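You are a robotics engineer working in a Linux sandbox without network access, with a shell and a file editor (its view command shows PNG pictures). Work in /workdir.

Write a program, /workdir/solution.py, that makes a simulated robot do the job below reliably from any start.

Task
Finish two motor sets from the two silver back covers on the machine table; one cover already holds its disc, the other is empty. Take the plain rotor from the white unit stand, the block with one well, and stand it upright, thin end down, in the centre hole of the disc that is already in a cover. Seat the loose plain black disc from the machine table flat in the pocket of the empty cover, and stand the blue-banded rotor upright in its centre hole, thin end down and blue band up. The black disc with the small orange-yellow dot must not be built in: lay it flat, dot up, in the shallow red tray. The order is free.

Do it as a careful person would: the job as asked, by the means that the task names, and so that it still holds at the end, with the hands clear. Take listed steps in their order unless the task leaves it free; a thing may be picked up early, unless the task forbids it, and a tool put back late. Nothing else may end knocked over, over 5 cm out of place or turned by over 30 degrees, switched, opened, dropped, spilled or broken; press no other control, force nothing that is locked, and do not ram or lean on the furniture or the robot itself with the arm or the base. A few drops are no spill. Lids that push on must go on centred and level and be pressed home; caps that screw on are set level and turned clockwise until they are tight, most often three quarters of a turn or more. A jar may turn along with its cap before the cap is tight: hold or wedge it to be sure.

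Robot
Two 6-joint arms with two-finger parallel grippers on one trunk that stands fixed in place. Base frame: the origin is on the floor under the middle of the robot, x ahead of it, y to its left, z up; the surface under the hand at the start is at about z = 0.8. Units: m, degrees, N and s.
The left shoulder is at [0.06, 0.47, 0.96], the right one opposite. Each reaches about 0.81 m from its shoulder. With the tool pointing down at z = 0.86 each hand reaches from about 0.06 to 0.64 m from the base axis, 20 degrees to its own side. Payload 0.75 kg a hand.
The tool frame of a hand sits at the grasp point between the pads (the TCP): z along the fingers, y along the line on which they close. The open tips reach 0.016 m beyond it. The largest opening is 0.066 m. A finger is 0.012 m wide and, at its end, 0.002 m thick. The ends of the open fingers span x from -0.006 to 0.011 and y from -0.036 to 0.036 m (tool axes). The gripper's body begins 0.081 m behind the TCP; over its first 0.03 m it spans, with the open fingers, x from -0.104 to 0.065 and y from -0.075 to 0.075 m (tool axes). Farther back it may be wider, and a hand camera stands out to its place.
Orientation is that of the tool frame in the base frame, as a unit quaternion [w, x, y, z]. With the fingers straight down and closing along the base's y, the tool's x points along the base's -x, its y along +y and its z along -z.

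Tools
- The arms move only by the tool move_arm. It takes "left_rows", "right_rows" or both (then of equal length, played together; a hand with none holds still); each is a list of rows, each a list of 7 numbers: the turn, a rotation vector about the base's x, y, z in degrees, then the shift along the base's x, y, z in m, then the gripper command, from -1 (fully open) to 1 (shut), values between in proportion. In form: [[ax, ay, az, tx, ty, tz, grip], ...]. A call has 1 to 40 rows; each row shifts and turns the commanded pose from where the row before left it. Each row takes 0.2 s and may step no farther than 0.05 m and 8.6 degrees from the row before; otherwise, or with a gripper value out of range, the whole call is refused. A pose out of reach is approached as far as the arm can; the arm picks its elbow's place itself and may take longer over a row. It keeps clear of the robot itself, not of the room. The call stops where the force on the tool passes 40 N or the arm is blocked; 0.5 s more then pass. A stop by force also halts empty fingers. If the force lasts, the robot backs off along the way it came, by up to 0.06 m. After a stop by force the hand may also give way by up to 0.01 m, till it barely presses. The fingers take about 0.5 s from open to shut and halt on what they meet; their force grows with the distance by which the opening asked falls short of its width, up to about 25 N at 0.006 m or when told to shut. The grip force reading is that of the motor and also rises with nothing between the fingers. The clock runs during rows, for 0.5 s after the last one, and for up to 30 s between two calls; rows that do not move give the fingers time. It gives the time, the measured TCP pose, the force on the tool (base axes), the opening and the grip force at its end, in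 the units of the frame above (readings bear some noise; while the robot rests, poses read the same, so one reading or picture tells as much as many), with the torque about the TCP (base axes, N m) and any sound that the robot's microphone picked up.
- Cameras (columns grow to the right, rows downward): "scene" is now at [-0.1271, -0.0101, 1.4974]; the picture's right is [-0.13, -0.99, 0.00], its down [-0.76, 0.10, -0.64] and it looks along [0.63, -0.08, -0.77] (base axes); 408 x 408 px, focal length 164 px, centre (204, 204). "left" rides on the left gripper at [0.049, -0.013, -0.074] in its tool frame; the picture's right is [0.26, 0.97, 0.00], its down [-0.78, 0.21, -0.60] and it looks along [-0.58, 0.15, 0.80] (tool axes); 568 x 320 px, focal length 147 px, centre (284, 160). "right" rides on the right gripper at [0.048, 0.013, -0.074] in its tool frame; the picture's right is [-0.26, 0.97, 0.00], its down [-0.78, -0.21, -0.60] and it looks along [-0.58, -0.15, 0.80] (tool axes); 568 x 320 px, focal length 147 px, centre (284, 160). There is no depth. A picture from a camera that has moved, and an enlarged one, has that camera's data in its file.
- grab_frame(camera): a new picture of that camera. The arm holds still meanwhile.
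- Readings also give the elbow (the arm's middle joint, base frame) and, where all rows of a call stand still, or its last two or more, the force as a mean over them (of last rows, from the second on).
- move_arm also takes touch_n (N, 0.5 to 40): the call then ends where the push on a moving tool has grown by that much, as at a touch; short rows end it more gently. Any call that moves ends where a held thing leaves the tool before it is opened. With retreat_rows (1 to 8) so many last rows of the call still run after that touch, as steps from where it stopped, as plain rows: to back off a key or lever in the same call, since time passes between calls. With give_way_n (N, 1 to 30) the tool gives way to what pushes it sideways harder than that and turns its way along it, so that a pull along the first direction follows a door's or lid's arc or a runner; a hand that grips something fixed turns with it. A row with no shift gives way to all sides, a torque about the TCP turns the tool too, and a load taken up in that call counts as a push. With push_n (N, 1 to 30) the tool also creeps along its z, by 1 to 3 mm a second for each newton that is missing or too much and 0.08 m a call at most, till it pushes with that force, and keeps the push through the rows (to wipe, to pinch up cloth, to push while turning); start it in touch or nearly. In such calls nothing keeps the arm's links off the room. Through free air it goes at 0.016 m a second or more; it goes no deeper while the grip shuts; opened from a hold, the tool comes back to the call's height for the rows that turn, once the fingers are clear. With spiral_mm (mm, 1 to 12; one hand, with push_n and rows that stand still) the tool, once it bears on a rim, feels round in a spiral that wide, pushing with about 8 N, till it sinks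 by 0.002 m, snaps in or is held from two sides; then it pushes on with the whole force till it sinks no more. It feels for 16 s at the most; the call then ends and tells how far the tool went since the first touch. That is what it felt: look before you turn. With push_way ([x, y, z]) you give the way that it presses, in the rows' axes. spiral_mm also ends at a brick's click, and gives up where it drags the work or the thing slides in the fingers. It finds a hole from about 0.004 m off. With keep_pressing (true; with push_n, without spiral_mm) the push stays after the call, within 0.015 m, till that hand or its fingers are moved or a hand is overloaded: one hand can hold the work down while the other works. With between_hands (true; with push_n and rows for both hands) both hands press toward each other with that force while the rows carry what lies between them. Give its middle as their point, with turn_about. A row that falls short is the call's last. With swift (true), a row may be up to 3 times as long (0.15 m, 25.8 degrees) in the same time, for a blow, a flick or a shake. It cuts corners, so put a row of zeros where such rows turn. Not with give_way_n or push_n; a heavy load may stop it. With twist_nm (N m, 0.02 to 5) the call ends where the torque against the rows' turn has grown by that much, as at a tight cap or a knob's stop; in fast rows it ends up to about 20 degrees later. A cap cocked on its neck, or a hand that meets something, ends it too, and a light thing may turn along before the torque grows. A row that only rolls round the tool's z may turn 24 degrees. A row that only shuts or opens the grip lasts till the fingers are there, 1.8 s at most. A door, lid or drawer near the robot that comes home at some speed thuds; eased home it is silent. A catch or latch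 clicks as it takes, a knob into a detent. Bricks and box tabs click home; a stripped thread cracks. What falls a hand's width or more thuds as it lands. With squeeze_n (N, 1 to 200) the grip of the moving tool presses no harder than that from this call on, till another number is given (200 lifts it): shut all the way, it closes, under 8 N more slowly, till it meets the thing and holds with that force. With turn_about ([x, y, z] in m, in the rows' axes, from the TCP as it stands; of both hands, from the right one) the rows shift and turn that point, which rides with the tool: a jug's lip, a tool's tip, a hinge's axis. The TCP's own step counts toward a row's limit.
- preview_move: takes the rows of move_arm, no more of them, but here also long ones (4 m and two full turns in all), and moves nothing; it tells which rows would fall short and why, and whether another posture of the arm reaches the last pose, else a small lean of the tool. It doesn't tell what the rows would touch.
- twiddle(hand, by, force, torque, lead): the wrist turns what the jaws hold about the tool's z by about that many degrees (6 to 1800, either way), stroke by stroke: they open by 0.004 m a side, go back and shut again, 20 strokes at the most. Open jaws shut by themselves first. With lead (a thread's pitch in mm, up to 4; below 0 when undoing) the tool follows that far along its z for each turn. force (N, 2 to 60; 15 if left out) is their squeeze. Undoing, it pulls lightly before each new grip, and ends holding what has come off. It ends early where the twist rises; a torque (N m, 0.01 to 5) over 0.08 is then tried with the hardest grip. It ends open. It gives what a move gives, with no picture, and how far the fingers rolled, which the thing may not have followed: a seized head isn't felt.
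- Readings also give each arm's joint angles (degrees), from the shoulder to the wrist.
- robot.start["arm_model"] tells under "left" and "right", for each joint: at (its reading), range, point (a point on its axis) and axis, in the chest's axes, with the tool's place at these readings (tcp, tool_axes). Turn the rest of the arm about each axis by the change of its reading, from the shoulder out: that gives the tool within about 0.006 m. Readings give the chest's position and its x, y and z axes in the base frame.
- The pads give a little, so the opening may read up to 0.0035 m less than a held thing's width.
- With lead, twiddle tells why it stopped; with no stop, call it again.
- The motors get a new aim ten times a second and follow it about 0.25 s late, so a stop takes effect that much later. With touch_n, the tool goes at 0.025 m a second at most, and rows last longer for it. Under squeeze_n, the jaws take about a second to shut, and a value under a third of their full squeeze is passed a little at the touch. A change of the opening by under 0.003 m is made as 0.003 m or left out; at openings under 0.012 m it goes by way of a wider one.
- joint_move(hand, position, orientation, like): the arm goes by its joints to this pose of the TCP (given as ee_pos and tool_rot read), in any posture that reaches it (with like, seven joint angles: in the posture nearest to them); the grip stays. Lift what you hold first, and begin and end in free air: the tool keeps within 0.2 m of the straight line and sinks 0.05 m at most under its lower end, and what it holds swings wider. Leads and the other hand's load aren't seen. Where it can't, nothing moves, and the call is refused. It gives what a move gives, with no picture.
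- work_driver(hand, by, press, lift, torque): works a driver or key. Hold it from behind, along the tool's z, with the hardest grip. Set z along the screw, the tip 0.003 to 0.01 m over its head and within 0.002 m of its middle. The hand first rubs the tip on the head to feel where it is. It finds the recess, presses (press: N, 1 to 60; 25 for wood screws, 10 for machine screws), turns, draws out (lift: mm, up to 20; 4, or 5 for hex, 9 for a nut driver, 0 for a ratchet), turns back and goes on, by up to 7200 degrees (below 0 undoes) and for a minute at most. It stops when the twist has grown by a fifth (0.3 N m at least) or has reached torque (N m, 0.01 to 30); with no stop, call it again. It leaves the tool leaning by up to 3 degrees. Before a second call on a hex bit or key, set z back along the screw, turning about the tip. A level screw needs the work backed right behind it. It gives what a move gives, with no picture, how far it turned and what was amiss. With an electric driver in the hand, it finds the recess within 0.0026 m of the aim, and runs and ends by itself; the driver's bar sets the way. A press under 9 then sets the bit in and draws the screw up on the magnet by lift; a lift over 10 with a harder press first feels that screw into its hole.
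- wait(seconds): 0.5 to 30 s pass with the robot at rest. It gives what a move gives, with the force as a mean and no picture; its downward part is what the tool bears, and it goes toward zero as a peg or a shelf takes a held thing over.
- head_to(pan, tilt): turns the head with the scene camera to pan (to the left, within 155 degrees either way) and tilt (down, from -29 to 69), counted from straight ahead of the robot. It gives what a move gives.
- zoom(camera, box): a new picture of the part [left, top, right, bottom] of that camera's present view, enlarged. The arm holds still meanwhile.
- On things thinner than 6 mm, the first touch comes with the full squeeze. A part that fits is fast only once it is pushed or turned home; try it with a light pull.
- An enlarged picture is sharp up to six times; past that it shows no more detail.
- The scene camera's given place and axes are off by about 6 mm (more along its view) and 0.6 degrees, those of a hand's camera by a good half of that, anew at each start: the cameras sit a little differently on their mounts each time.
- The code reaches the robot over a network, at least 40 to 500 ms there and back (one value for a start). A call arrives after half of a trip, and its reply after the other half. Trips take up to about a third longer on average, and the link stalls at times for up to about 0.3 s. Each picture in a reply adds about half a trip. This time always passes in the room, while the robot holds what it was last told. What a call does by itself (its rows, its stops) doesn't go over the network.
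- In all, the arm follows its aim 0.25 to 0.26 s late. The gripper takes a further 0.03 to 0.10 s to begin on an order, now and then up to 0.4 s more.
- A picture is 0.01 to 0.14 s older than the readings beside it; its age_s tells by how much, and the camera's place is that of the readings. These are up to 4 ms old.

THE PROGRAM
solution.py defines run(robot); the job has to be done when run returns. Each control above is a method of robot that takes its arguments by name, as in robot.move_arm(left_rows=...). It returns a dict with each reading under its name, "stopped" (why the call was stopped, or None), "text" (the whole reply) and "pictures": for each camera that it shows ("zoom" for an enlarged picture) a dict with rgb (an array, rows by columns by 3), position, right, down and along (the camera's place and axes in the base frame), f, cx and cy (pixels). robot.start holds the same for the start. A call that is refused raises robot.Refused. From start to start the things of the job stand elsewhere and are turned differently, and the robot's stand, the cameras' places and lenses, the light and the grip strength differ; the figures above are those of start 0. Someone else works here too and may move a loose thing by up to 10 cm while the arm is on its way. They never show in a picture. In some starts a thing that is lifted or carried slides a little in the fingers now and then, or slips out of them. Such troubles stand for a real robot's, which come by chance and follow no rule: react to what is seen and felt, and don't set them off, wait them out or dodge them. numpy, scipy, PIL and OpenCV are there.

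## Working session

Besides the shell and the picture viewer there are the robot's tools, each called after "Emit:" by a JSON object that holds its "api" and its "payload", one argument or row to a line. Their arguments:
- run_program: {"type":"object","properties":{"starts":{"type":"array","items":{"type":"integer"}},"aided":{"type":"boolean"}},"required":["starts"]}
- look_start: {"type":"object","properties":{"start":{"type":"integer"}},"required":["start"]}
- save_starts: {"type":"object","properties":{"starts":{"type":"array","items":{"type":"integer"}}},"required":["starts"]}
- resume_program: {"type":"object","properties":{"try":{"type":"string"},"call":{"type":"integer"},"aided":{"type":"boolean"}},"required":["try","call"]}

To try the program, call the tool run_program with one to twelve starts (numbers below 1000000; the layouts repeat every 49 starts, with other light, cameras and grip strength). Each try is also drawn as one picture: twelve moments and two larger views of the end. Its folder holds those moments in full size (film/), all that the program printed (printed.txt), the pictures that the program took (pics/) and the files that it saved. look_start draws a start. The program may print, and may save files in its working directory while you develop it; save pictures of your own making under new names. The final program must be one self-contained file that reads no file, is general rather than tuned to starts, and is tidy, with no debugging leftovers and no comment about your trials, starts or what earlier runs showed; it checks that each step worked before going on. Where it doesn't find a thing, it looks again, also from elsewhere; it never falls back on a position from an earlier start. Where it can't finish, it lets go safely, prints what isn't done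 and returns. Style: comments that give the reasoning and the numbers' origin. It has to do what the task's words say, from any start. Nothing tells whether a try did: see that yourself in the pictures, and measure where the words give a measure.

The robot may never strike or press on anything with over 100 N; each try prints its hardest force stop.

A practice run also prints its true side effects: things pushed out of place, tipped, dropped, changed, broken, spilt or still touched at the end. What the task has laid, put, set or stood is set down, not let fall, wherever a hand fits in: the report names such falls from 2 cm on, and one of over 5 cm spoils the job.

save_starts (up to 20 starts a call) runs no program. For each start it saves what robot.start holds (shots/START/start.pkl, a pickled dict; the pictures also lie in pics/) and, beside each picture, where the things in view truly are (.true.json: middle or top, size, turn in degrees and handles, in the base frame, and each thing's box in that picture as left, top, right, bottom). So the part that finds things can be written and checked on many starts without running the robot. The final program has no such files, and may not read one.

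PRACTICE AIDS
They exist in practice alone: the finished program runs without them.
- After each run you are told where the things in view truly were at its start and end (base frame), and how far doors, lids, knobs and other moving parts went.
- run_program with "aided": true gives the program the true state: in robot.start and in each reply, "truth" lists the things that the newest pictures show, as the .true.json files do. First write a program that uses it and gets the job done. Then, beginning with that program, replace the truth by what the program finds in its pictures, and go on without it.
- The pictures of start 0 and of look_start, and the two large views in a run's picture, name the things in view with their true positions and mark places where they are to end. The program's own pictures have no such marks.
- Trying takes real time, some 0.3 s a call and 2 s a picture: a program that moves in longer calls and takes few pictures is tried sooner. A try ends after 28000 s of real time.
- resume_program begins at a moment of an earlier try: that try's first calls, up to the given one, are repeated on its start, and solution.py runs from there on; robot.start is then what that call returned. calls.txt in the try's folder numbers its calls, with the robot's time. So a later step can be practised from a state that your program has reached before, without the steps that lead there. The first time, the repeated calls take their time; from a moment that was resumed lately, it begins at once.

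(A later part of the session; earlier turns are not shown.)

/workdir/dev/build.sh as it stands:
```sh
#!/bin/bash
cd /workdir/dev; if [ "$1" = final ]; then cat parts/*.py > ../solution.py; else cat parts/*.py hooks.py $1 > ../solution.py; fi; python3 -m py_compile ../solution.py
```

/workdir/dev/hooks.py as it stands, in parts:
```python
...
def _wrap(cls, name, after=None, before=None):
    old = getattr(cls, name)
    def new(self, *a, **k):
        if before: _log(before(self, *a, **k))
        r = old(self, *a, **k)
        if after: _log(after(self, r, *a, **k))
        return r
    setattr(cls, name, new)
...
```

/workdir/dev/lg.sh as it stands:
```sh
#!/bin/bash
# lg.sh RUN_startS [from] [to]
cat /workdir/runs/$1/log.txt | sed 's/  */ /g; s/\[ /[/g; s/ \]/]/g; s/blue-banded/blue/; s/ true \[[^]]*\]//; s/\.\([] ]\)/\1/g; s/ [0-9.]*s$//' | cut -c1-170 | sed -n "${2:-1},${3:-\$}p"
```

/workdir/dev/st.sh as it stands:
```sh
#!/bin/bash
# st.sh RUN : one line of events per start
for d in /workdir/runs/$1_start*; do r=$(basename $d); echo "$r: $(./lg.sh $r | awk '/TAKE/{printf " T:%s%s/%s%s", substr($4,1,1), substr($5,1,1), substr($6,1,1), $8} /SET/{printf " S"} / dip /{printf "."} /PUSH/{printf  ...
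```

```bash
cd /workdir/dev && for r in 183 136 158 196; do echo == $r; ./lg.sh 058_start$r | awk '/RIM/{f=1} /TAKE dotted/{f=0} f' | grep -E "RIM|seat|PUSH|STROKE|PRINT|line|edge" | cut -c1-150; done; ./lg.sh 058_start136 | awk '/SET dotted/{f=1} /TAKE blue/{f=0} f' | cut -c1-170;  ./lg.sh 058_start183 | awk '/SET dotted/{f=1} /TAKE blue/{f=0} f' | grep -v scene | cut -c1-170
```

```text
== 183
 174.7 c79 RIM [-3.8 -3.3 0]
 178.1 c80 edge miss [-0.4 -0.9 -0.8 -0.7 0.5] F [0 -1 -4]
 179.9 c81 edge miss [0 0.3 3.3 -0.4 0.2] F [-4 -3 -4]
 181.7 c82 edge miss [-0.3 -0 0.5 -0.7 0.4] F [-3 -3 -5]
 190.4 c86 line miss [0.3 1.1 -0.1 0.2 -0] F [0 -1 -3] over -3.9
 190.4 c88 seat False [-2.1 0.9 29.2]
 190.4 c88 PUSH
 194.3 c91 seat False [-2.1 1 29.8]
 194.3 c91 STROKE [[-32.0, -30.0, 28.0], [-20.0, -20.0, 28.0]]
 204.2 c95 line miss [-0.2 0.5 -1.3 -0.1 -0] F [9 8 -2] over -4.5
 206.0 c96 edge miss [0.2 0.3 1.2 0.1 -0.2] F [2 0 -2]
 207.8 c97 edge miss [-0.3 -0.2 -0 -0 -0.1] F [2 2 -1]
 210.9 c98 line miss [-0.9 -1.1 0.4 -0.1 0.1] F [-8 -5 -3] over -4.3
 213.5 c99 line miss [-0.4 -0.1 -1.1 0 0] F [6 5 0] over -4.4
 215.3 c100 STROKED
 215.3 c103 seat True [-0.9 0.6 22]
== 136
 162.3 c75 RIM [3.1 3.9 0]
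 165.2 c76 edge miss [1.1 -1.1 -0.2 -0.5 0.2] F [10 9 -2]
 166.9 c77 edge miss [1 -1.1 -0 -0.5 0.2] F [2 -1 -4]
 168.6 c78 edge miss [0.3 -0.2 0.4 -0.5 0.2] F [0 -1 -3]
 178.6 c83 line miss [2 1.4 3.8 0.5 -0.6] F [12 12 3] over -2.0
 178.6 c86 seat True [0.2 1.1 22]
== 158
 135.8 c79 RIM [-2.5 -4.3 0]
 138.1 c80 edge miss [0.9 0.5 2.6 -0.2 0.1] F [0 0 -3]
 139.5 c81 edge miss [1 -0.3 -2.2 -0.5 0.3] F [13 11 -3]
 140.9 c82 edge miss [-0.1 0.8 -1.6 -0.4 0.2] F [18 17 -2]
 142.3 c83 edge miss [0 0.4 -2.1 -0.4 0.3] F [6 6 -2]
 144.0 c84 edge miss [1.2 1.3 2 -0 -0.2] F [1 1 -4]
 145.4 c85 edge miss [-0.3 0 0.4 -0.3 0.2] F [9 6 -1]
 154.1 c90 line miss [-0.4 -0.5 -1.4 -0.1 -0] F [13 12 2] over -2.1
 154.1 c93 seat True [-0.4 -0.1 22]
== 196
 135.4 c78 RIM [-1.5 4.8 0]
 137.2 c79 edge miss [-0.1 -0.9 -1.3 0.2 -0.1] F [4 5 -3]
 138.6 c80 edge miss [1.7 0.5 1.7 0.7 -0.7] F [6 4 -2]
 139.9 c81 edge miss [-0.1 0.3 0.5 0.7 -0.4] F [-6 -5 -6]
 148.3 c86 line miss [0.6 0.8 -1.6 0.1 -0.4] F [10 7 1] over -3.5
 148.3 c88 seat False [1.1 4.5 30.7]
 148.3 c88 PUSH
 151.3 c91 seat False [1 4.4 30.9]
 151.3 c91 STROKE [[-1.0, 46.0, 28.0], [-1.0, 28.0, 28.0]]
 157.9 c95 line miss [0.2 -0.2 -0.1 0.2 0.1] F [-5 -4 -3] over -2.4
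 160.9 c96 line miss [0.2 0.9 0.9 0.1 -0] F [-3 -3 -3] over -2.6
 163.0 c97 line miss [2.1 0.8 0 0 -0.1] F [5 4 -1] over -2.7
 164.4 c98 STROKED
 164.4 c101 seat True [0.7 1.1 22]
 205.6 c99 SET dotted disc
 209.9 c100 line miss [0.3 -0.1 1.4 -0.1 -0.1] F [5 22 -3] over -1.2
 209.9 c101 v051 right dotted disc HELD ok f598 sup 0.89 n 84 sur 0.1 err [4.1 0.7 -0.5] tilt 0.2/0
 209.9 c101 relieved q [75.8 56.9 47 -38.6 100.7 118.2] over -1.2 limit 10.7
 219.8 c102 travel right to [721.2 -262.4 868.2] miss [-0.9 -1.3 -0.6 0.2 0.2 0] q [21.2 51.7 55.6 -27.4 34.7 37.4] zero [0.4 0.1 -0.2 -0.3 -1.5 2.2]
 219.8 c103 v052 right dotted disc HELD ok f598 sup 0.93 n 87 sur 0.1 err [5.8 3.3 1.9] tilt 0.3/1
 219.8 c104 v053 right tray ok f208 sup 0.96 n 27 sur 1.6 err [6.4 3.2 0.1] tilt 0.1/0
 219.8 c104 v054 right dotted disc HELD ok f208 sup 0.83 n 75 sur 0.8 err [5.2 4.8 0.2] tilt 0.5/1
 223.4 c105 line miss [-1.2 0.3 -6.5 0 0.6] F [-4 -2 -5] over -0.5
 223.4 c106 v055 right tray ok f192 sup 1.00 n 40 sur 0.9 err [5.3 3.4 0.1] tilt 0.1/0
 223.4 c106 v056 right dotted disc HELD FAIL f192 sup 0.32 n 29 sur 0.6 err [5.3 4 0.5] tilt 0.6/1
 225.7 c107 dip miss [0.2 0.2 4.3 0 0.5] F [6 2 -2]
 227.3 c108 dip miss [0.2 0.2 6.3 -0.2 0.4] F [15 7 -1]
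 229.0 c109 dip miss [-0.4 1.5 8.9 -0.7 0.3] F [4 3 1]
 230.7 c110 jaws 66 -> 65.9
 234.1 c111 line miss [-0.2 -0.5 1.4 -0.2 0] F [-16 -6 -1] over -1.6
 234.1 c112 v057 right dotted disc ok f340 sup 0.94 n 98 sur 0.9 err [4.7 3.7 0.5] tilt 0.5/0
 242.8 c117 SET dotted disc
 247.4 c118 line miss [-0.8 -0.5 -2.5 -0.3 0.3] F [1 2 -4] over -2.5
 247.4 c119 v063 right dotted disc HELD ok f480 sup 1.00 n 93 sur 0.1 err [1.1 -0.4 -0.4] tilt 0.8/0
 247.4 c119 relieved q [68.4 32.3 85.6 -17.4 43.8 46.4] over -2.5 limit 10.7
 257.1 c120 PRINT the right arm stopped: stopped in row 36 (right hand): the held thing left the tool; the commanded pose is now the measured one
 257.1 c120 PRINT the dotted disc is not in the fingers, which read 0 mm
 258.9 c121 jaws 14 -> 13.9
 267.1 c122 travel right to [330 -440 1040] miss [0.9 0.8 -2.5 0 0.2 -0] q [6 -15.7 110.7 0.8 86.1 9.3] zero [0.4 -0.3 0.5 -0.7 -1.2 -2.9]
 267.1 c122 fingers right True [-0.1 5.5 1 -0 -0 -0]
 267.1 c122 fingers left True [0.2 2.4 -1.6 0.1 0.1 -0]
 267.1 c131 find dotted disc Disc err [2.5 0.6 -0.1] tilt 0.1/0
 267.1 c131 STOCK done [1, 1, 1, 0]
 267.1 c131 TAKE dotted disc right lean 25
 277.8 c132 jaws 66 -> 66.0
 285.7 c133 travel right to [667 -302.4 888.3] miss [-2.5 1 1 0.1 0.2 -0.1] q [13.2 44.6 57.1 8.4 55.2 -14.6] zero [0.4 -0.3 0.5 -0.8 -1.2 -2.9]
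 285.7 c133 fingers right True [-0.1 5.5 1 -0 -0 -0]
 285.7 c134 v070 right dotted disc ok f226 sup 1.00 n 104 sur 1.4 err [3 1.7 0] tilt 0.1/0
 289.1 c135 line miss [-0.2 0.2 0.8 0 0] F [-17 -3 -2] over -1.9
 289.1 c136 v071 right dotted disc ok f190 sup 1.00 n 104 sur 0.4 err [3 1.6 0] tilt 0.1/0
 292.2 c137 line miss [1.8 0.4 -0.4 0.1 -0.1] F [4 2 -2] over -1.9
 292.2 c138 v072 right dotted disc ok f176 sup 1.00 n 96 sur 0.4 err [2.8 1.7 0] tilt 0.1/0
 294.9 c139 edge miss [0.1 -0.4 0.8 -0.2 0.4] F [0 0 -2]
 296.6 c140 edge miss [0.5 -1.2 1.1 -0.5 0.3] F [3 0 -1]
 298.9 c141 edge miss [0.1 -1.2 1.1 -0.4 0.4] F [16 3 -1]
 300.7 c142 edge miss [-1.8 0.3 -1.6 0.1 0.6] F [-9 -1 -3]
 302.5 c143 edge miss [-0 0.1 0 -0 0.2] F [-9 -2 -1]
 304.3 c144 jaws 0 -> 58.8
 304.3 c145 v073 right dotted disc HELD ok f458 sup 0.99 n 92 sur 0.2 err [2.8 1.7 0.2] tilt 0.4/0
 304.3 c145 taken; grip error [0.4 -0 0.4 0.2 -0.3 0]
 304.3 c145 SET dotted disc
 308.7 c146 line miss [0.5 -0.6 -0.4 -0.1 0.1] F [-17 -3 -6] over -1.0
 308.7 c147 v074 right dotted disc HELD ok f477 sup 1.00 n 93 sur 0.1 err [3.6 1.3 0.3] tilt 0.5/0
 308.7 c147 relieved q [13.2 47.4 57.2 8.7 52.7 -15.5] over -1.0 limit 10.7
 312.3 c148 travel right to [672.1 -296.6 868.8] miss [0.7 -0.5 -0.7 -0 -0 -0.1] q [15.4 47.2 56.1 0.6 52.5 3.9] zero [0.4 -0.1 0.4 -0.8 -1.2 -3]
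 312.3 c149 v075 right dotted disc HELD ok f477 sup 0.86 n 79 sur 0.4 err [3.7 1.7 0.6] tilt 0.3/0
 312.3 c150 v076 right tray ok f216 sup 1.00 n 44 sur 1.9 err [2.9 1.2 0.2] tilt 0.1/0
 312.3 c150 v077 right dotted disc HELD ok f216 sup 0.87 n 78 sur 0.5 err [4.1 1.7 -0.2] tilt 0.4/0
 316.4 c151 line miss [-1.2 2.2 2.4 -0 0] F [-13 -2 -5] over -1.0
 316.4 c152 v078 right tray ok f188 sup 1.00 n 40 sur 0.2 err [2.6 1.3 0.2] tilt 0.1/0
 316.4 c152 v079 right dotted disc HELD ok f188 sup 0.98 n 88 sur 0.6 err [3.7 1.7 -0.1] tilt 0.1/1
 319.0 c153 edge miss [0.6 -0.7 2.1 0.2 -0.2] F [-6 -1 -4]
 320.7 c154 edge miss [-3.3 -0.7 -2.7 -0 0.4] F [-14 -4 -6]
 322.7 c155 edge miss [1.1 0 2.1 0.1 -0.5] F [-5 -2 -4]
 324.4 c156 edge miss [-0.7 -0.6 -0.4 0.1 -0.2] F [-9 -3 -5]
 326.3 c157 dip miss [-0.8 -0.9 1.6 -0.1 0.2] F [-17 -5 -4]
 328.1 c158 jaws 66 -> 66.0
 331.7 c159 line miss [-0 0.1 -1.5 0.1 -0] F [0 2 -3] over -2.0
 331.7 c160 v080 right dotted disc ok f360 sup 0.99 n 103 sur 0.8 err [3.3 1.8 0.1] tilt 0.6/0
```

```bash
cd /workdir/dev && cp -r parts parts_058 && cat >> x_drop.py <<'EOF'
_wrap(Job, 'tow', lambda s, r, t: 'TOWED', lambda s, t: 'TOW')
EOF
./build.sh x_drop.py
```

```text
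(no output)
```

Emit:
{"api": "run_program", "payload": {
  "starts": [197,198,199,200,201,202],
  "aided": true
}}

```text
start 197: the program ran to its end; ended at 1290 s after 487 calls; force stops 2, the hardest at 40 N; side effects: rotor on the floor; test disc doesn't lie flat; picture: runs/059_start197/film.png
truly, at the start (base frame, m): rotor middle [0.477, 0.015, 0.912], turned -90.0 degrees; inertia disc bore top [0.415, 0.18, 0.798], turned -102.0 degrees; inertia disc middle [0.308, -0.147, 0.804], turned 114.0 degrees; back cover pocket top [0.461, -0.1, 0.813], turned 173.0 degrees; blue banded rotor middle [0.455, -0.303, 0.82], turned -90.0 degrees; inertia disc bore top [0.308, -0.147, 0.785], turned -63.0 degrees; test disc middle [0.323, 0.053, 0.806], turned 171.0 degrees; red reject tray top [0.742, -0.263, 0.803], turned 2.0 degrees; back cover middle [0.461, -0.1, 0.812], turned 175.0 degrees; white unit stand middle [0.477, 0.015, 0.834], turned -90.0 degrees; top drawer middle [0.436, 0.576, 0.637], slid to 0.0 (shut 0.0, open 0.34); green rack middle [0.595, -0.04, 0.811], turned -90.0 degrees; bench scale middle [0.41, -0.5, 0.809], turned -90.0 degrees
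truly, at the end (base frame, m): inertia disc bore top [0.416, 0.18, 0.798], turned -102.0 degrees; inertia disc middle [0.719, -0.264, 0.808], turned 134.0 degrees; back cover pocket top [0.461, -0.1, 0.813], turned 173.0 degrees; blue banded rotor middle [0.191, 0.098, 0.065], turned -140.0 degrees; inertia disc bore top [0.719, -0.264, 0.789], turned -43.0 degrees; test disc middle [0.513, -0.07, 0.82], turned -139.0 degrees; red reject tray top [0.742, -0.263, 0.803], turned 2.0 degrees; bench scale tare button middle [0.324, -0.555, 0.819], slid to -0.0 (shut 0.0, open 0.002); bench scale middle [0.41, -0.5, 0.809], turned -90.0 degrees; index button middle [0.572, 0.4, 0.839], slid to -0.0 (shut 0.0, open 0.004); back button middle [0.572, 0.35, 0.839], slid to -0.0 (shut 0.0, open 0.004); gauge measure button middle [0.345, -0.718, 0.842], slid to -0.0 (shut 0.0, open 0.004); press button middle [0.572, 0.3, 0.839], slid to -0.0 (shut 0.0, open 0.004); arbor press ram middle [0.66, -0.5, 1.123], slid to 0.0 (shut 0.0, open 0.039); inertia disc middle [0.416, 0.18, 0.817], turned -90.0 degrees; back cover middle [0.416, 0.18, 0.812], turned -90.0 degrees
truly, parts that move: top drawer slides from 0 (shut) to 340 (open) mm: 0 at the start, 0 to 0 on the way, 0 at the end; bench scale tare button slides from 0 (shut) to 2 (open) mm: -0 at the start, -0 to -0 on the way, -0 at the end; gauge measure button slides from 0 (shut) to 4 (open) mm: -0 at the start, -0 to -0 on the way, -0 at the end; arbor press ram slides from 0 (shut) to 39 (open) mm: 0 at the start, 0 to 0 on the way, 0 at the end; gauge probe slides from 0 (shut) to 60 (open) mm: -0 at the start, -0 to -0 on the way, -0 at the end; arbor press lever turns from 0 (shut) to 90 (open) degrees: -0 at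 the start, -0 to -0 on the way, -0 at the end; press power switch turns from 0 (shut) to 90 (open) degrees: 90 at the start, 90 to 90 on the way, 90 at the end; index button slides from 0 (shut) to 4 (open) mm: -0 at the start, -0 to -0 on the way, -0 at the end
Not done: the plain rotor is not seen in place in the built-in disc.
Not done: the blue-banded rotor is not seen in place in the plain disc.

start 198: the program ran to its end; ended at 1011 s after 530 calls; force stops 0; side effects: cover was pushed out of place; picture: runs/059_start198/film.png
truly, at the start (base frame, m): rotor middle [0.527, 0.015, 0.912], turned -90.0 degrees; inertia disc bore top [0.465, 0.18, 0.798], turned -102.0 degrees; inertia disc middle [0.361, -0.124, 0.804], turned -177.0 degrees; back cover pocket top [0.493, -0.156, 0.813], turned -45.0 degrees; blue banded rotor middle [0.505, -0.303, 0.82], turned -90.0 degrees; inertia disc bore top [0.361, -0.124, 0.785], turned 6.0 degrees; test disc middle [0.386, 0.077, 0.806], turned -63.0 degrees; red reject tray top [0.76, -0.339, 0.803], turned -2.0 degrees; back cover middle [0.493, -0.156, 0.812], turned -43.0 degrees; top drawer middle [0.486, 0.576, 0.637], slid to 0.0 (shut 0.0, open 0.34); index button middle [0.622, 0.4, 0.839], slid to -0.0 (shut 0.0, open 0.004); bench scale middle [0.46, -0.5, 0.809], turned -90.0 degrees; bench scale tare button middle [0.374, -0.555, 0.819], slid to -0.0 (shut 0.0, open 0.002); back button middle [0.622, 0.35, 0.839], slid to -0.0 (shut 0.0, open 0.004); white unit stand middle [0.527, 0.015, 0.834], turned -90.0 degrees
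truly, at the end (base frame, m): rotor middle [0.467, 0.179, 0.88], turned 60.0 degrees; inertia disc bore top [0.467, 0.179, 0.798], turned -101.0 degrees; inertia disc middle [0.371, -0.368, 0.817], turned -167.0 degrees; back cover pocket top [0.371, -0.368, 0.813], turned -27.0 degrees; blue banded rotor middle [0.37, -0.367, 0.88], turned -9.0 degrees; inertia disc bore top [0.371, -0.368, 0.798], turned 16.0 degrees; test disc middle [0.734, -0.313, 0.81], turned -132.0 degrees; red reject tray top [0.76, -0.339, 0.803], turned -2.0 degrees; back cover middle [0.371, -0.368, 0.812], turned -25.0 degrees; bench scale tare button middle [0.374, -0.556, 0.819], slid to -0.0 (shut 0.0, open 0.002); bench scale middle [0.46, -0.501, 0.809], turned -90.0 degrees; gauge measure button middle [0.395, -0.718, 0.842], slid to -0.0 (shut 0.0, open 0.004); index button middle [0.622, 0.4, 0.839], slid to -0.0 (shut 0.0, open 0.004); back button middle [0.622, 0.35, 0.839], slid to -0.0 (shut 0.0, open 0.004); inertia disc middle [0.467, 0.179, 0.817], turned -89.0 degrees; back cover middle [0.466, 0.179, 0.812], turned -90.0 degrees
truly, parts that move: top drawer slides from 0 (shut) to 340 (open) mm: 0 at the start, 0 to 0 on the way, 0 at the end; index button slides from 0 (shut) to 4 (open) mm: -0 at the start, -0 to -0 on the way, -0 at the end; bench scale tare button slides from 0 (shut) to 2 (open) mm: -0 at the start, -0 to -0 on the way, -0 at the end; back button slides from 0 (shut) to 4 (open) mm: -0 at the start, -0 to -0 on the way, -0 at the end; gauge measure button slides from 0 (shut) to 4 (open) mm: -0 at the start, -0 to -0 on the way, -0 at the end; gauge probe slides from 0 (shut) to 60 (open) mm: -0 at the start, -0 to -0 on the way, -0 at the end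; arbor press ram slides from 0 (shut) to 39 (open) mm: 0 at the start, 0 to 0 on the way, 0 at the end; press button slides from 0 (shut) to 4 (open) mm: -0 at the start, -0 to -0 on the way, -0 at the end

start 199: the program ran to its end; ended at 1143 s after 541 calls; force stops 3, the hardest at 40 N; side effects: none; picture: runs/059_start199/film.png
truly, at the start (base frame, m): rotor middle [0.477, 0.015, 0.912], turned -90.0 degrees; inertia disc bore top [0.415, 0.18, 0.798], turned -102.0 degrees; inertia disc middle [0.307, -0.188, 0.804], turned 151.0 degrees; back cover pocket top [0.446, -0.104, 0.813], turned -78.0 degrees; blue banded rotor middle [0.455, -0.302, 0.82], turned -90.0 degrees; inertia disc bore top [0.307, -0.188, 0.785], turned -26.0 degrees; test disc middle [0.305, 0.024, 0.806], turned 13.0 degrees; red reject tray top [0.646, -0.343, 0.803], turned 179.0 degrees; back cover middle [0.446, -0.104, 0.812], turned -76.0 degrees; top drawer middle [0.436, 0.576, 0.637], slid to 0.0 (shut 0.0, open 0.34); back button middle [0.572, 0.35, 0.839], slid to -0.0 (shut 0.0, open 0.004); bench scale middle [0.41, -0.5, 0.809], turned -90.0 degrees; white unit stand middle [0.477, 0.015, 0.834], turned -90.0 degrees; arbor press ram middle [0.66, -0.5, 1.123], slid to 0.0 (shut 0.0, open 0.039); bench scale tare button middle [0.324, -0.555, 0.819], slid to -0.0 (shut 0.0, open 0.002); red reject tray middle [0.646, -0.343, 0.815], turned 179.0 degrees
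truly, at the end (base frame, m): rotor middle [0.187, 0.112, 0.065], turned 34.0 degrees; inertia disc bore top [0.415, 0.18, 0.798], turned -102.0 degrees; inertia disc middle [0.447, -0.104, 0.817], turned -179.0 degrees; back cover pocket top [0.447, -0.104, 0.813], turned -78.0 degrees; blue banded rotor middle [0.448, -0.104, 0.88], turned 79.0 degrees; inertia disc bore top [0.447, -0.104, 0.798], turned 4.0 degrees; test disc middle [0.623, -0.342, 0.81], turned -34.0 degrees; red reject tray top [0.646, -0.343, 0.803], turned 179.0 degrees; bench scale tare button middle [0.324, -0.555, 0.819], slid to -0.0 (shut 0.0, open 0.002); bench scale middle [0.41, -0.5, 0.809], turned -90.0 degrees; index button middle [0.572, 0.4, 0.839], slid to -0.0 (shut 0.0, open 0.004); back button middle [0.572, 0.35, 0.839], slid to -0.0 (shut 0.0, open 0.004); gauge measure button middle [0.345, -0.718, 0.842], slid to -0.0 (shut 0.0, open 0.004); press button middle [0.572, 0.3, 0.839], slid to -0.0 (shut 0.0, open 0.004); arbor press ram middle [0.66, -0.5, 1.123], slid to 0.0 (shut 0.0, open 0.039); inertia disc middle [0.415, 0.18, 0.817], turned -90.0 degrees
truly, parts that move: top drawer slides from 0 (shut) to 340 (open) mm: 0 at the start, 0 to 0 on the way, 0 at the end; back button slides from 0 (shut) to 4 (open) mm: -0 at the start, -0 to -0 on the way, -0 at the end; arbor press ram slides from 0 (shut) to 39 (open) mm: 0 at the start, 0 to 0 on the way, 0 at the end; bench scale tare button slides from 0 (shut) to 2 (open) mm: -0 at the start, -0 to -0 on the way, -0 at the end; gauge measure button slides from 0 (shut) to 4 (open) mm: -0 at the start, -0 to -0 on the way, -0 at the end; gauge probe slides from 0 (shut) to 60 (open) mm: -0 at the start, -0 to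 -0 on the way, -0 at the end; arbor press lever turns from 0 (shut) to 90 (open) degrees: -0 at the start, -0 to -0 on the way, -0 at the end; index button slides from 0 (shut) to 4 (open) mm: -0 at the start, -0 to -0 on the way, -0 at the end
Not done: the plain rotor is not seen in place in the built-in disc.

start 200: the program ran to its end; ended at 744 s after 420 calls; force stops 0; side effects: none; picture: runs/059_start200/film.png
truly, at the start (base frame, m): rotor middle [0.477, 0.065, 0.912], turned -90.0 degrees; inertia disc bore top [0.415, 0.23, 0.798], turned -102.0 degrees; inertia disc middle [0.341, -0.171, 0.804], turned 126.0 degrees; back cover pocket top [0.479, -0.053, 0.813], turned 0.0 degrees; blue banded rotor middle [0.455, -0.252, 0.82], turned -90.0 degrees; inertia disc bore top [0.341, -0.171, 0.785], turned -51.0 degrees; test disc middle [0.337, -0.071, 0.806], turned 155.0 degrees; red reject tray top [0.709, -0.223, 0.803], turned -32.0 degrees; bench scale middle [0.41, -0.45, 0.809], turned -90.0 degrees; arbor press ram middle [0.66, -0.45, 1.123], slid to 0.0 (shut 0.0, open 0.039); bench scale tare button middle [0.324, -0.505, 0.819], slid to -0.0 (shut 0.0, open 0.002); back cover middle [0.479, -0.053, 0.812], turned 3.0 degrees; top drawer middle [0.436, 0.626, 0.637], slid to 0.0 (shut 0.0, open 0.34); arbor press lever middle [0.666, -0.495, 1.228], turned to -0.0 degrees (shut 0.0, open 90.0); red reject tray middle [0.709, -0.223, 0.815], turned -32.0 degrees; white unit stand middle [0.477, 0.065, 0.834], turned -90.0 degrees
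truly, at the end (base frame, m): rotor middle [0.416, 0.226, 0.88], turned 26.0 degrees; inertia disc bore top [0.416, 0.227, 0.798], turned -102.0 degrees; inertia disc middle [0.496, -0.066, 0.817], turned 13.0 degrees; back cover pocket top [0.497, -0.067, 0.813], turned 6.0 degrees; blue banded rotor middle [0.497, -0.066, 0.88], turned 33.0 degrees; inertia disc bore top [0.496, -0.066, 0.798], turned -164.0 degrees; test disc middle [0.696, -0.241, 0.81], turned -151.0 degrees; red reject tray top [0.709, -0.223, 0.803], turned -33.0 degrees; bench scale tare button middle [0.324, -0.505, 0.819], slid to -0.0 (shut 0.0, open 0.002); bench scale middle [0.41, -0.45, 0.809], turned -90.0 degrees; gauge measure button middle [0.345, -0.668, 0.842], slid to -0.0 (shut 0.0, open 0.004); inertia disc middle [0.416, 0.227, 0.817], turned -90.0 degrees; gauge probe middle [0.4, -0.744, 0.955], slid to -0.0 (shut 0.0, open 0.06); back cover middle [0.415, 0.227, 0.812], turned -89.0 degrees; arbor press ram middle [0.66, -0.45, 1.123], slid to 0.0 (shut 0.0, open 0.039); arbor press lever middle [0.666, -0.495, 1.228], turned to -0.0 degrees (shut 0.0, open 90.0)
truly, parts that move: arbor press ram slides from 0 (shut) to 39 (open) mm: 0 at the start, 0 to 0 on the way, 0 at the end; bench scale tare button slides from 0 (shut) to 2 (open) mm: -0 at the start, -0 to -0 on the way, -0 at the end; top drawer slides from 0 (shut) to 340 (open) mm: 0 at the start, 0 to 0 on the way, 0 at the end; arbor press lever turns from 0 (shut) to 90 (open) degrees: -0 at the start, -0 to -0 on the way, -0 at the end; gauge measure button slides from 0 (shut) to 4 (open) mm: -0 at the start, -0 to -0 on the way, -0 at the end; gauge probe slides from 0 (shut) to 60 (open) mm: -0 at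 the start, -0 to -0 on the way, -0 at the end; gauge air valve turns from 0 (shut) to 90 (open) degrees: 0 at the start, 0 to 0 on the way, 0 at the end; index button slides from 0 (shut) to 4 (open) mm: -0 at the start, -0 to -0 on the way, -0 at the end

start 201: the program ran to its end; ended at 1182 s after 601 calls; force stops 1, the hardest at 40 N; side effects: spare rotor on the floor; spare rotor was dropped, not set down; picture: runs/059_start201/film.png
truly, at the start (base frame, m): rotor middle [0.527, 0.015, 0.912], turned -90.0 degrees; inertia disc bore top [0.465, 0.18, 0.798], turned -102.0 degrees; inertia disc middle [0.352, -0.256, 0.804], turned -44.0 degrees; back cover pocket top [0.52, -0.155, 0.813], turned 84.0 degrees; blue banded rotor middle [0.505, -0.302, 0.82], turned -90.0 degrees; inertia disc bore top [0.352, -0.256, 0.785], turned 139.0 degrees; test disc middle [0.419, -0.114, 0.806], turned -130.0 degrees; red reject tray top [0.72, -0.264, 0.803], turned 16.0 degrees; bench scale middle [0.46, -0.5, 0.809], turned -90.0 degrees; bench scale tare button middle [0.374, -0.555, 0.819], slid to -0.0 (shut 0.0, open 0.002); back cover middle [0.52, -0.155, 0.812], turned 86.0 degrees; arbor press ram middle [0.71, -0.5, 1.123], slid to 0.0 (shut 0.0, open 0.039); gauge measure button middle [0.395, -0.718, 0.842], slid to -0.0 (shut 0.0, open 0.004); red reject tray middle [0.72, -0.264, 0.815], turned 16.0 degrees; top drawer middle [0.486, 0.576, 0.637], slid to 0.0 (shut 0.0, open 0.34); arbor press lever middle [0.716, -0.545, 1.228], turned to -0.0 degrees (shut 0.0, open 90.0)
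truly, at the end (base frame, m): rotor middle [0.467, 0.179, 0.88], turned 117.0 degrees; inertia disc bore top [0.467, 0.179, 0.798], turned -102.0 degrees; inertia disc middle [0.519, -0.154, 0.817], turned -68.0 degrees; back cover pocket top [0.52, -0.155, 0.813], turned 84.0 degrees; inertia disc bore top [0.519, -0.154, 0.798], turned 115.0 degrees; test disc middle [0.589, -0.171, 0.806], turned -132.0 degrees; red reject tray top [0.721, -0.267, 0.803], turned 18.0 degrees; bench scale tare button middle [0.374, -0.555, 0.819], slid to -0.0 (shut 0.0, open 0.002); bench scale middle [0.46, -0.5, 0.809], turned -90.0 degrees; gauge measure button middle [0.395, -0.718, 0.842], slid to -0.0 (shut 0.0, open 0.004); index button middle [0.622, 0.4, 0.839], slid to -0.0 (shut 0.0, open 0.004); back button middle [0.622, 0.35, 0.839], slid to -0.0 (shut 0.0, open 0.004); inertia disc middle [0.467, 0.179, 0.817], turned -90.0 degrees; back cover middle [0.466, 0.18, 0.812], turned -90.0 degrees; press button middle [0.622, 0.3, 0.839], slid to -0.0 (shut 0.0, open 0.004); arbor press ram middle [0.71, -0.5, 1.123], slid to 0.0 (shut 0.0, open 0.039)
truly, parts that move: bench scale tare button slides from 0 (shut) to 2 (open) mm: -0 at the start, -0 to -0 on the way, -0 at the end; arbor press ram slides from 0 (shut) to 39 (open) mm: 0 at the start, 0 to 0 on the way, 0 at the end; gauge measure button slides from 0 (shut) to 4 (open) mm: -0 at the start, -0 to -0 on the way, -0 at the end; top drawer slides from 0 (shut) to 340 (open) mm: 0 at the start, 0 to 0 on the way, 0 at the end; arbor press lever turns from 0 (shut) to 90 (open) degrees: -0 at the start, -0 to -0 on the way, -0 at the end; gauge probe slides from 0 (shut) to 60 (open) mm: -0 at the start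, -0 to -0 on the way, -0 at the end; index button slides from 0 (shut) to 4 (open) mm: -0 at the start, -0 to -0 on the way, -0 at the end; back button slides from 0 (shut) to 4 (open) mm: -0 at the start, -0 to -0 on the way, -0 at the end
Not done: the dotted disc is not seen in place in the tray.
Not done: the blue-banded rotor is not seen in place in the plain disc.

start 202: the program ran to its end; ended at 751 s after 459 calls; force stops 0; side effects: none; picture: runs/059_start202/film.png
truly, at the start (base frame, m): rotor middle [0.477, 0.065, 0.912], turned -90.0 degrees; inertia disc bore top [0.415, 0.23, 0.798], turned -102.0 degrees; inertia disc middle [0.33, -0.059, 0.804], turned 14.0 degrees; back cover pocket top [0.453, -0.163, 0.813], turned 14.0 degrees; blue banded rotor middle [0.455, -0.253, 0.82], turned -90.0 degrees; inertia disc bore top [0.33, -0.059, 0.785], turned -163.0 degrees; test disc middle [0.328, 0.056, 0.806], turned -58.0 degrees; red reject tray top [0.687, -0.192, 0.803], turned 2.0 degrees; back cover middle [0.453, -0.163, 0.812], turned 16.0 degrees; bench scale middle [0.41, -0.45, 0.809], turned -90.0 degrees; top drawer middle [0.436, 0.626, 0.637], slid to 0.0 (shut 0.0, open 0.34); white unit stand middle [0.477, 0.065, 0.834], turned -90.0 degrees; bench scale tare button middle [0.324, -0.505, 0.819], slid to -0.0 (shut 0.0, open 0.002); arbor press ram middle [0.66, -0.45, 1.123], slid to 0.0 (shut 0.0, open 0.039); back button middle [0.572, 0.4, 0.839], slid to -0.0 (shut 0.0, open 0.004); green rack middle [0.595, 0.01, 0.811], turned -90.0 degrees
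truly, at the end (base frame, m): rotor middle [0.417, 0.23, 0.88], turned -141.0 degrees; inertia disc bore top [0.417, 0.23, 0.798], turned -103.0 degrees; inertia disc middle [0.454, -0.162, 0.817], turned 1.0 degrees; back cover pocket top [0.455, -0.16, 0.813], turned 16.0 degrees; blue banded rotor middle [0.17, -0.126, 0.065], turned 115.0 degrees; inertia disc bore top [0.454, -0.162, 0.798], turned -176.0 degrees; test disc middle [0.663, -0.193, 0.81], turned -95.0 degrees; red reject tray top [0.687, -0.192, 0.803], turned 2.0 degrees; bench scale tare button middle [0.324, -0.505, 0.819], slid to -0.0 (shut 0.0, open 0.002); bench scale middle [0.41, -0.45, 0.809], turned -90.0 degrees; gauge measure button middle [0.345, -0.668, 0.842], slid to -0.0 (shut 0.0, open 0.004); inertia disc middle [0.417, 0.23, 0.817], turned -91.0 degrees; back button middle [0.572, 0.4, 0.839], slid to -0.0 (shut 0.0, open 0.004); gauge probe middle [0.4, -0.744, 0.955], slid to -0.0 (shut 0.0, open 0.06); back cover middle [0.416, 0.23, 0.812], turned -90.0 degrees; press button middle [0.572, 0.35, 0.839], slid to -0.0 (shut 0.0, open 0.004)
truly, parts that move: top drawer slides from 0 (shut) to 340 (open) mm: 0 at the start, 0 to 0 on the way, 0 at the end; bench scale tare button slides from 0 (shut) to 2 (open) mm: -0 at the start, -0 to -0 on the way, -0 at the end; arbor press ram slides from 0 (shut) to 39 (open) mm: 0 at the start, 0 to 0 on the way, 0 at the end; back button slides from 0 (shut) to 4 (open) mm: -0 at the start, -0 to -0 on the way, -0 at the end; gauge measure button slides from 0 (shut) to 4 (open) mm: -0 at the start, -0 to -0 on the way, -0 at the end; gauge probe slides from 0 (shut) to 60 (open) mm: -0 at the start, -0 to -0 on the way, -0 at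 the end; arbor press lever turns from 0 (shut) to 90 (open) degrees: -0 at the start, -0 to -0 on the way, -0 at the end; press button slides from 0 (shut) to 4 (open) mm: -0 at the start, -0 to -0 on the way, -0 at the end
Not done: the blue-banded rotor is not seen in place in the plain disc.
```

```bash
cd /workdir/dev; ls ../runs | tail -12; ./st.sh 059; cat x_drop.py; wc -l parts/*
```

```text
056_start186
057_start183
058_start136
058_start158
058_start183
058_start196
059_start197
059_start198
059_start199
059_start200
059_start201
059_start202
059_start197:  | T:pr/l50 S DROP ! ! miss:plain | SEARCH miss:plain miss:plain T:pd/r5 S DROP ! ! miss:plain | PUSH T:dd/r35 ! miss:plain | T:dd/r35 S DROP ! ! miss:plain | ! miss:plain | T:br/r55 Sd ! ! miss:plain | T:br/r90d T:br/r50 ASIDEd ! S ! S DROP ! ! miss:blue miss:plain | T:dd/r15 ASIDE ! ! miss:blue | T:pr/l45 ! miss:blue miss:plain | T:dd/r35 S DROP ! ! miss:blue miss:plain | T:dd/r25 ASIDE T:dd/r35 S. SEARCH miss:blue miss:plain miss:blue miss:plain miss:blue miss:plain | SEARCH miss:blue miss:blue miss:blue | T:pr/l55 ! miss:blue miss:plain | SEARCH miss:blue miss:plain miss:blue miss:plain miss:blue miss:plain | ! !
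059_start198:  | T:pr/l50 S DROP ! INHAND ! S DROP ! ! | T:pr/l60 S.. T:pd/r15 ! | T:pd/r5 S DROP ! ! | T:pd/r15 S.. T:dd/r35 S ! ! | T:dd/r35 S DROP ! ! | T:dd/r45 ! | T:br/r60 Sd DROP ! INHAND ! S INHAND ! S INHAND ! S INHAND ! S INHAND ! ASIDE ! | T:br/r65 S DROP ! INHAND ! S....................... ! S ! S ! S ! ASIDE | T:br/r55 Sd.. T:dd/r45 ! |
059_start199:  | T:pr/l50 S DROP ! ! | T:pr/l90 ASIDE T:pr/l65 Sd DROP ! INHAND ! S INHAND ! S INHAND ! S INHAND ! S INHAND ! ASIDE miss:plain | SEARCH T:pd/l35 S ! S ! S... | T:dd/r15 S DROP ! ! | T:dd/r5 S DROP ! ! | T:dd/r15 S. T:br/r90d T:br/r90d T:br/r90d T:pr/l45 ! miss:plain | T:br/r60 S DROP ! ! miss:plain | T:br/r65 Sd DROP ! ! miss:plain | T:br/r75 Sd.. SEARCH miss:plain miss:plain miss:plain | SEARCH miss:plain miss:plain miss:plain | SEARCH miss:plain miss:plain miss:plain | !
059_start200:  | T:pr/l45 S DROP ! ! | T:pr/l55 S ! ! | T:pr/l60 S DROP ! ! | T:pd/r15 S DROP ! ! | T:pd/r5 S... T:dd/r35 S DROP ! ! | T:dd/r35 S DROP ! ! | T:dd/r35 S. T:br/r60 Sd DROP ! ! | T:br/r65 Sd DROP ! ! | T:br/r120d T:pr/l65 S.. T:br/r90 ASIDEd T:br/r65 S.. |
059_start201:  | T:pr/l50 S DROP ! INHAND ! S DROP ! ! | T:pr/l65 Sd.. T:pd/r5 S DROP ! ! | PUSH ! | PUSH ! | T:dd/r35 S DROP ! ! | T:dd/r35 S DROP ! ! | PUSH T:br/r60 Sd DROP ! ! | T:br/r90d T:br/r65 Sd DROP ! ! miss:blue | SEARCH miss:blue miss:blue T:dd/r35 ! miss:blue | T:dd/r35 ! miss:blue | T:dd/r35 ! miss:blue | T:dd/r35 ! miss:blue | T:dd/r25 ! miss:blue | SEARCH miss:blue miss:blue miss:blue | SEARCH miss:blue miss:blue miss:blue | SEARCH miss:blue miss:blue miss:blue | ! !
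059_start202:  | T:pr/l45 S DROP ! ! | T:pr/l55 S DROP ! ! | T:pr/l60 S.. T:pd/r15 S DROP ! ! | PUSH T:dd/r35 S DROP ! ! | T:dd/r25 S DROP ! ! | T:dd/r35 S. T:br/r55 Sd DROP ! ! | T:br/r60 S DROP ! ! miss:blue | SEARCH miss:blue miss:blue miss:blue | SEARCH miss:blue miss:blue miss:blue | SEARCH miss:blue miss:blue miss:blue | SEARCH miss:blue miss:blue miss:blue | !
_DROPS = {'plain rotor': 2, 'blue-banded rotor': 2, 'dotted disc': 2, 'plain disc': 1}
_RNG = {}
_bring = Job.bring_over
def _bo(self, arm, berth):
    rng = _RNG.setdefault('r', np.random.default_rng(int(arm.robot.start['left_ee_pos'][0] * 1e5) + _SEED)); name = arm.held.name
    if _DROPS[name] <= 0 or berth.anchor is None: return _bring(self, arm, berth)
    _DROPS[name] -= 1; old_follow, old_relieve = arm.follow, self.planner.relieve; state = dict(relieving=False)
    def relieve(a):
        state['relieving'] = True
        try: old_relieve(a)
        finally: state['relieving'] = False
    def follow(path, free=True):
        if state['relieving']: return old_follow(path, free)
        k = rng.integers(1, len(path) + 1); old_follow(path[:k], free); _log('DROP', name, '%d/%d' % (k, len(path)), arm.held.place / MM, 'tilt %.0f' % (tilt_of(arm.held.pose) / DEG))
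        arm.set_jaws(66 * MM); arm.set_jaws(0); raise Trouble('provoked')
    arm.follow, self.planner.relieve = follow, relieve
    try: return _bring(self, arm, berth)
    finally: del arm.follow, self.planner.relieve
Job.bring_over = _bo
_SEED = 0
_print2 = print
def print(*a, **k):
    if 'file' in k: return _print(*a, **k)
    _log('PRINT', *a)
    if str(a[0]).startswith('Not'): _print(*a)
_wrap(Job, 'tow', lambda s, r, t: 'TOWED', lambda s, t: 'TOW')
   200 parts/10_geometry.py
   135 parts/20_pictures.py
   323 parts/30_shapes.py
   157 parts/40_belief.py
   257 parts/50_arm.py
   492 parts/60_world.py
   354 parts/70_plans.py
   461 parts/80_job.py
  2379 total
```

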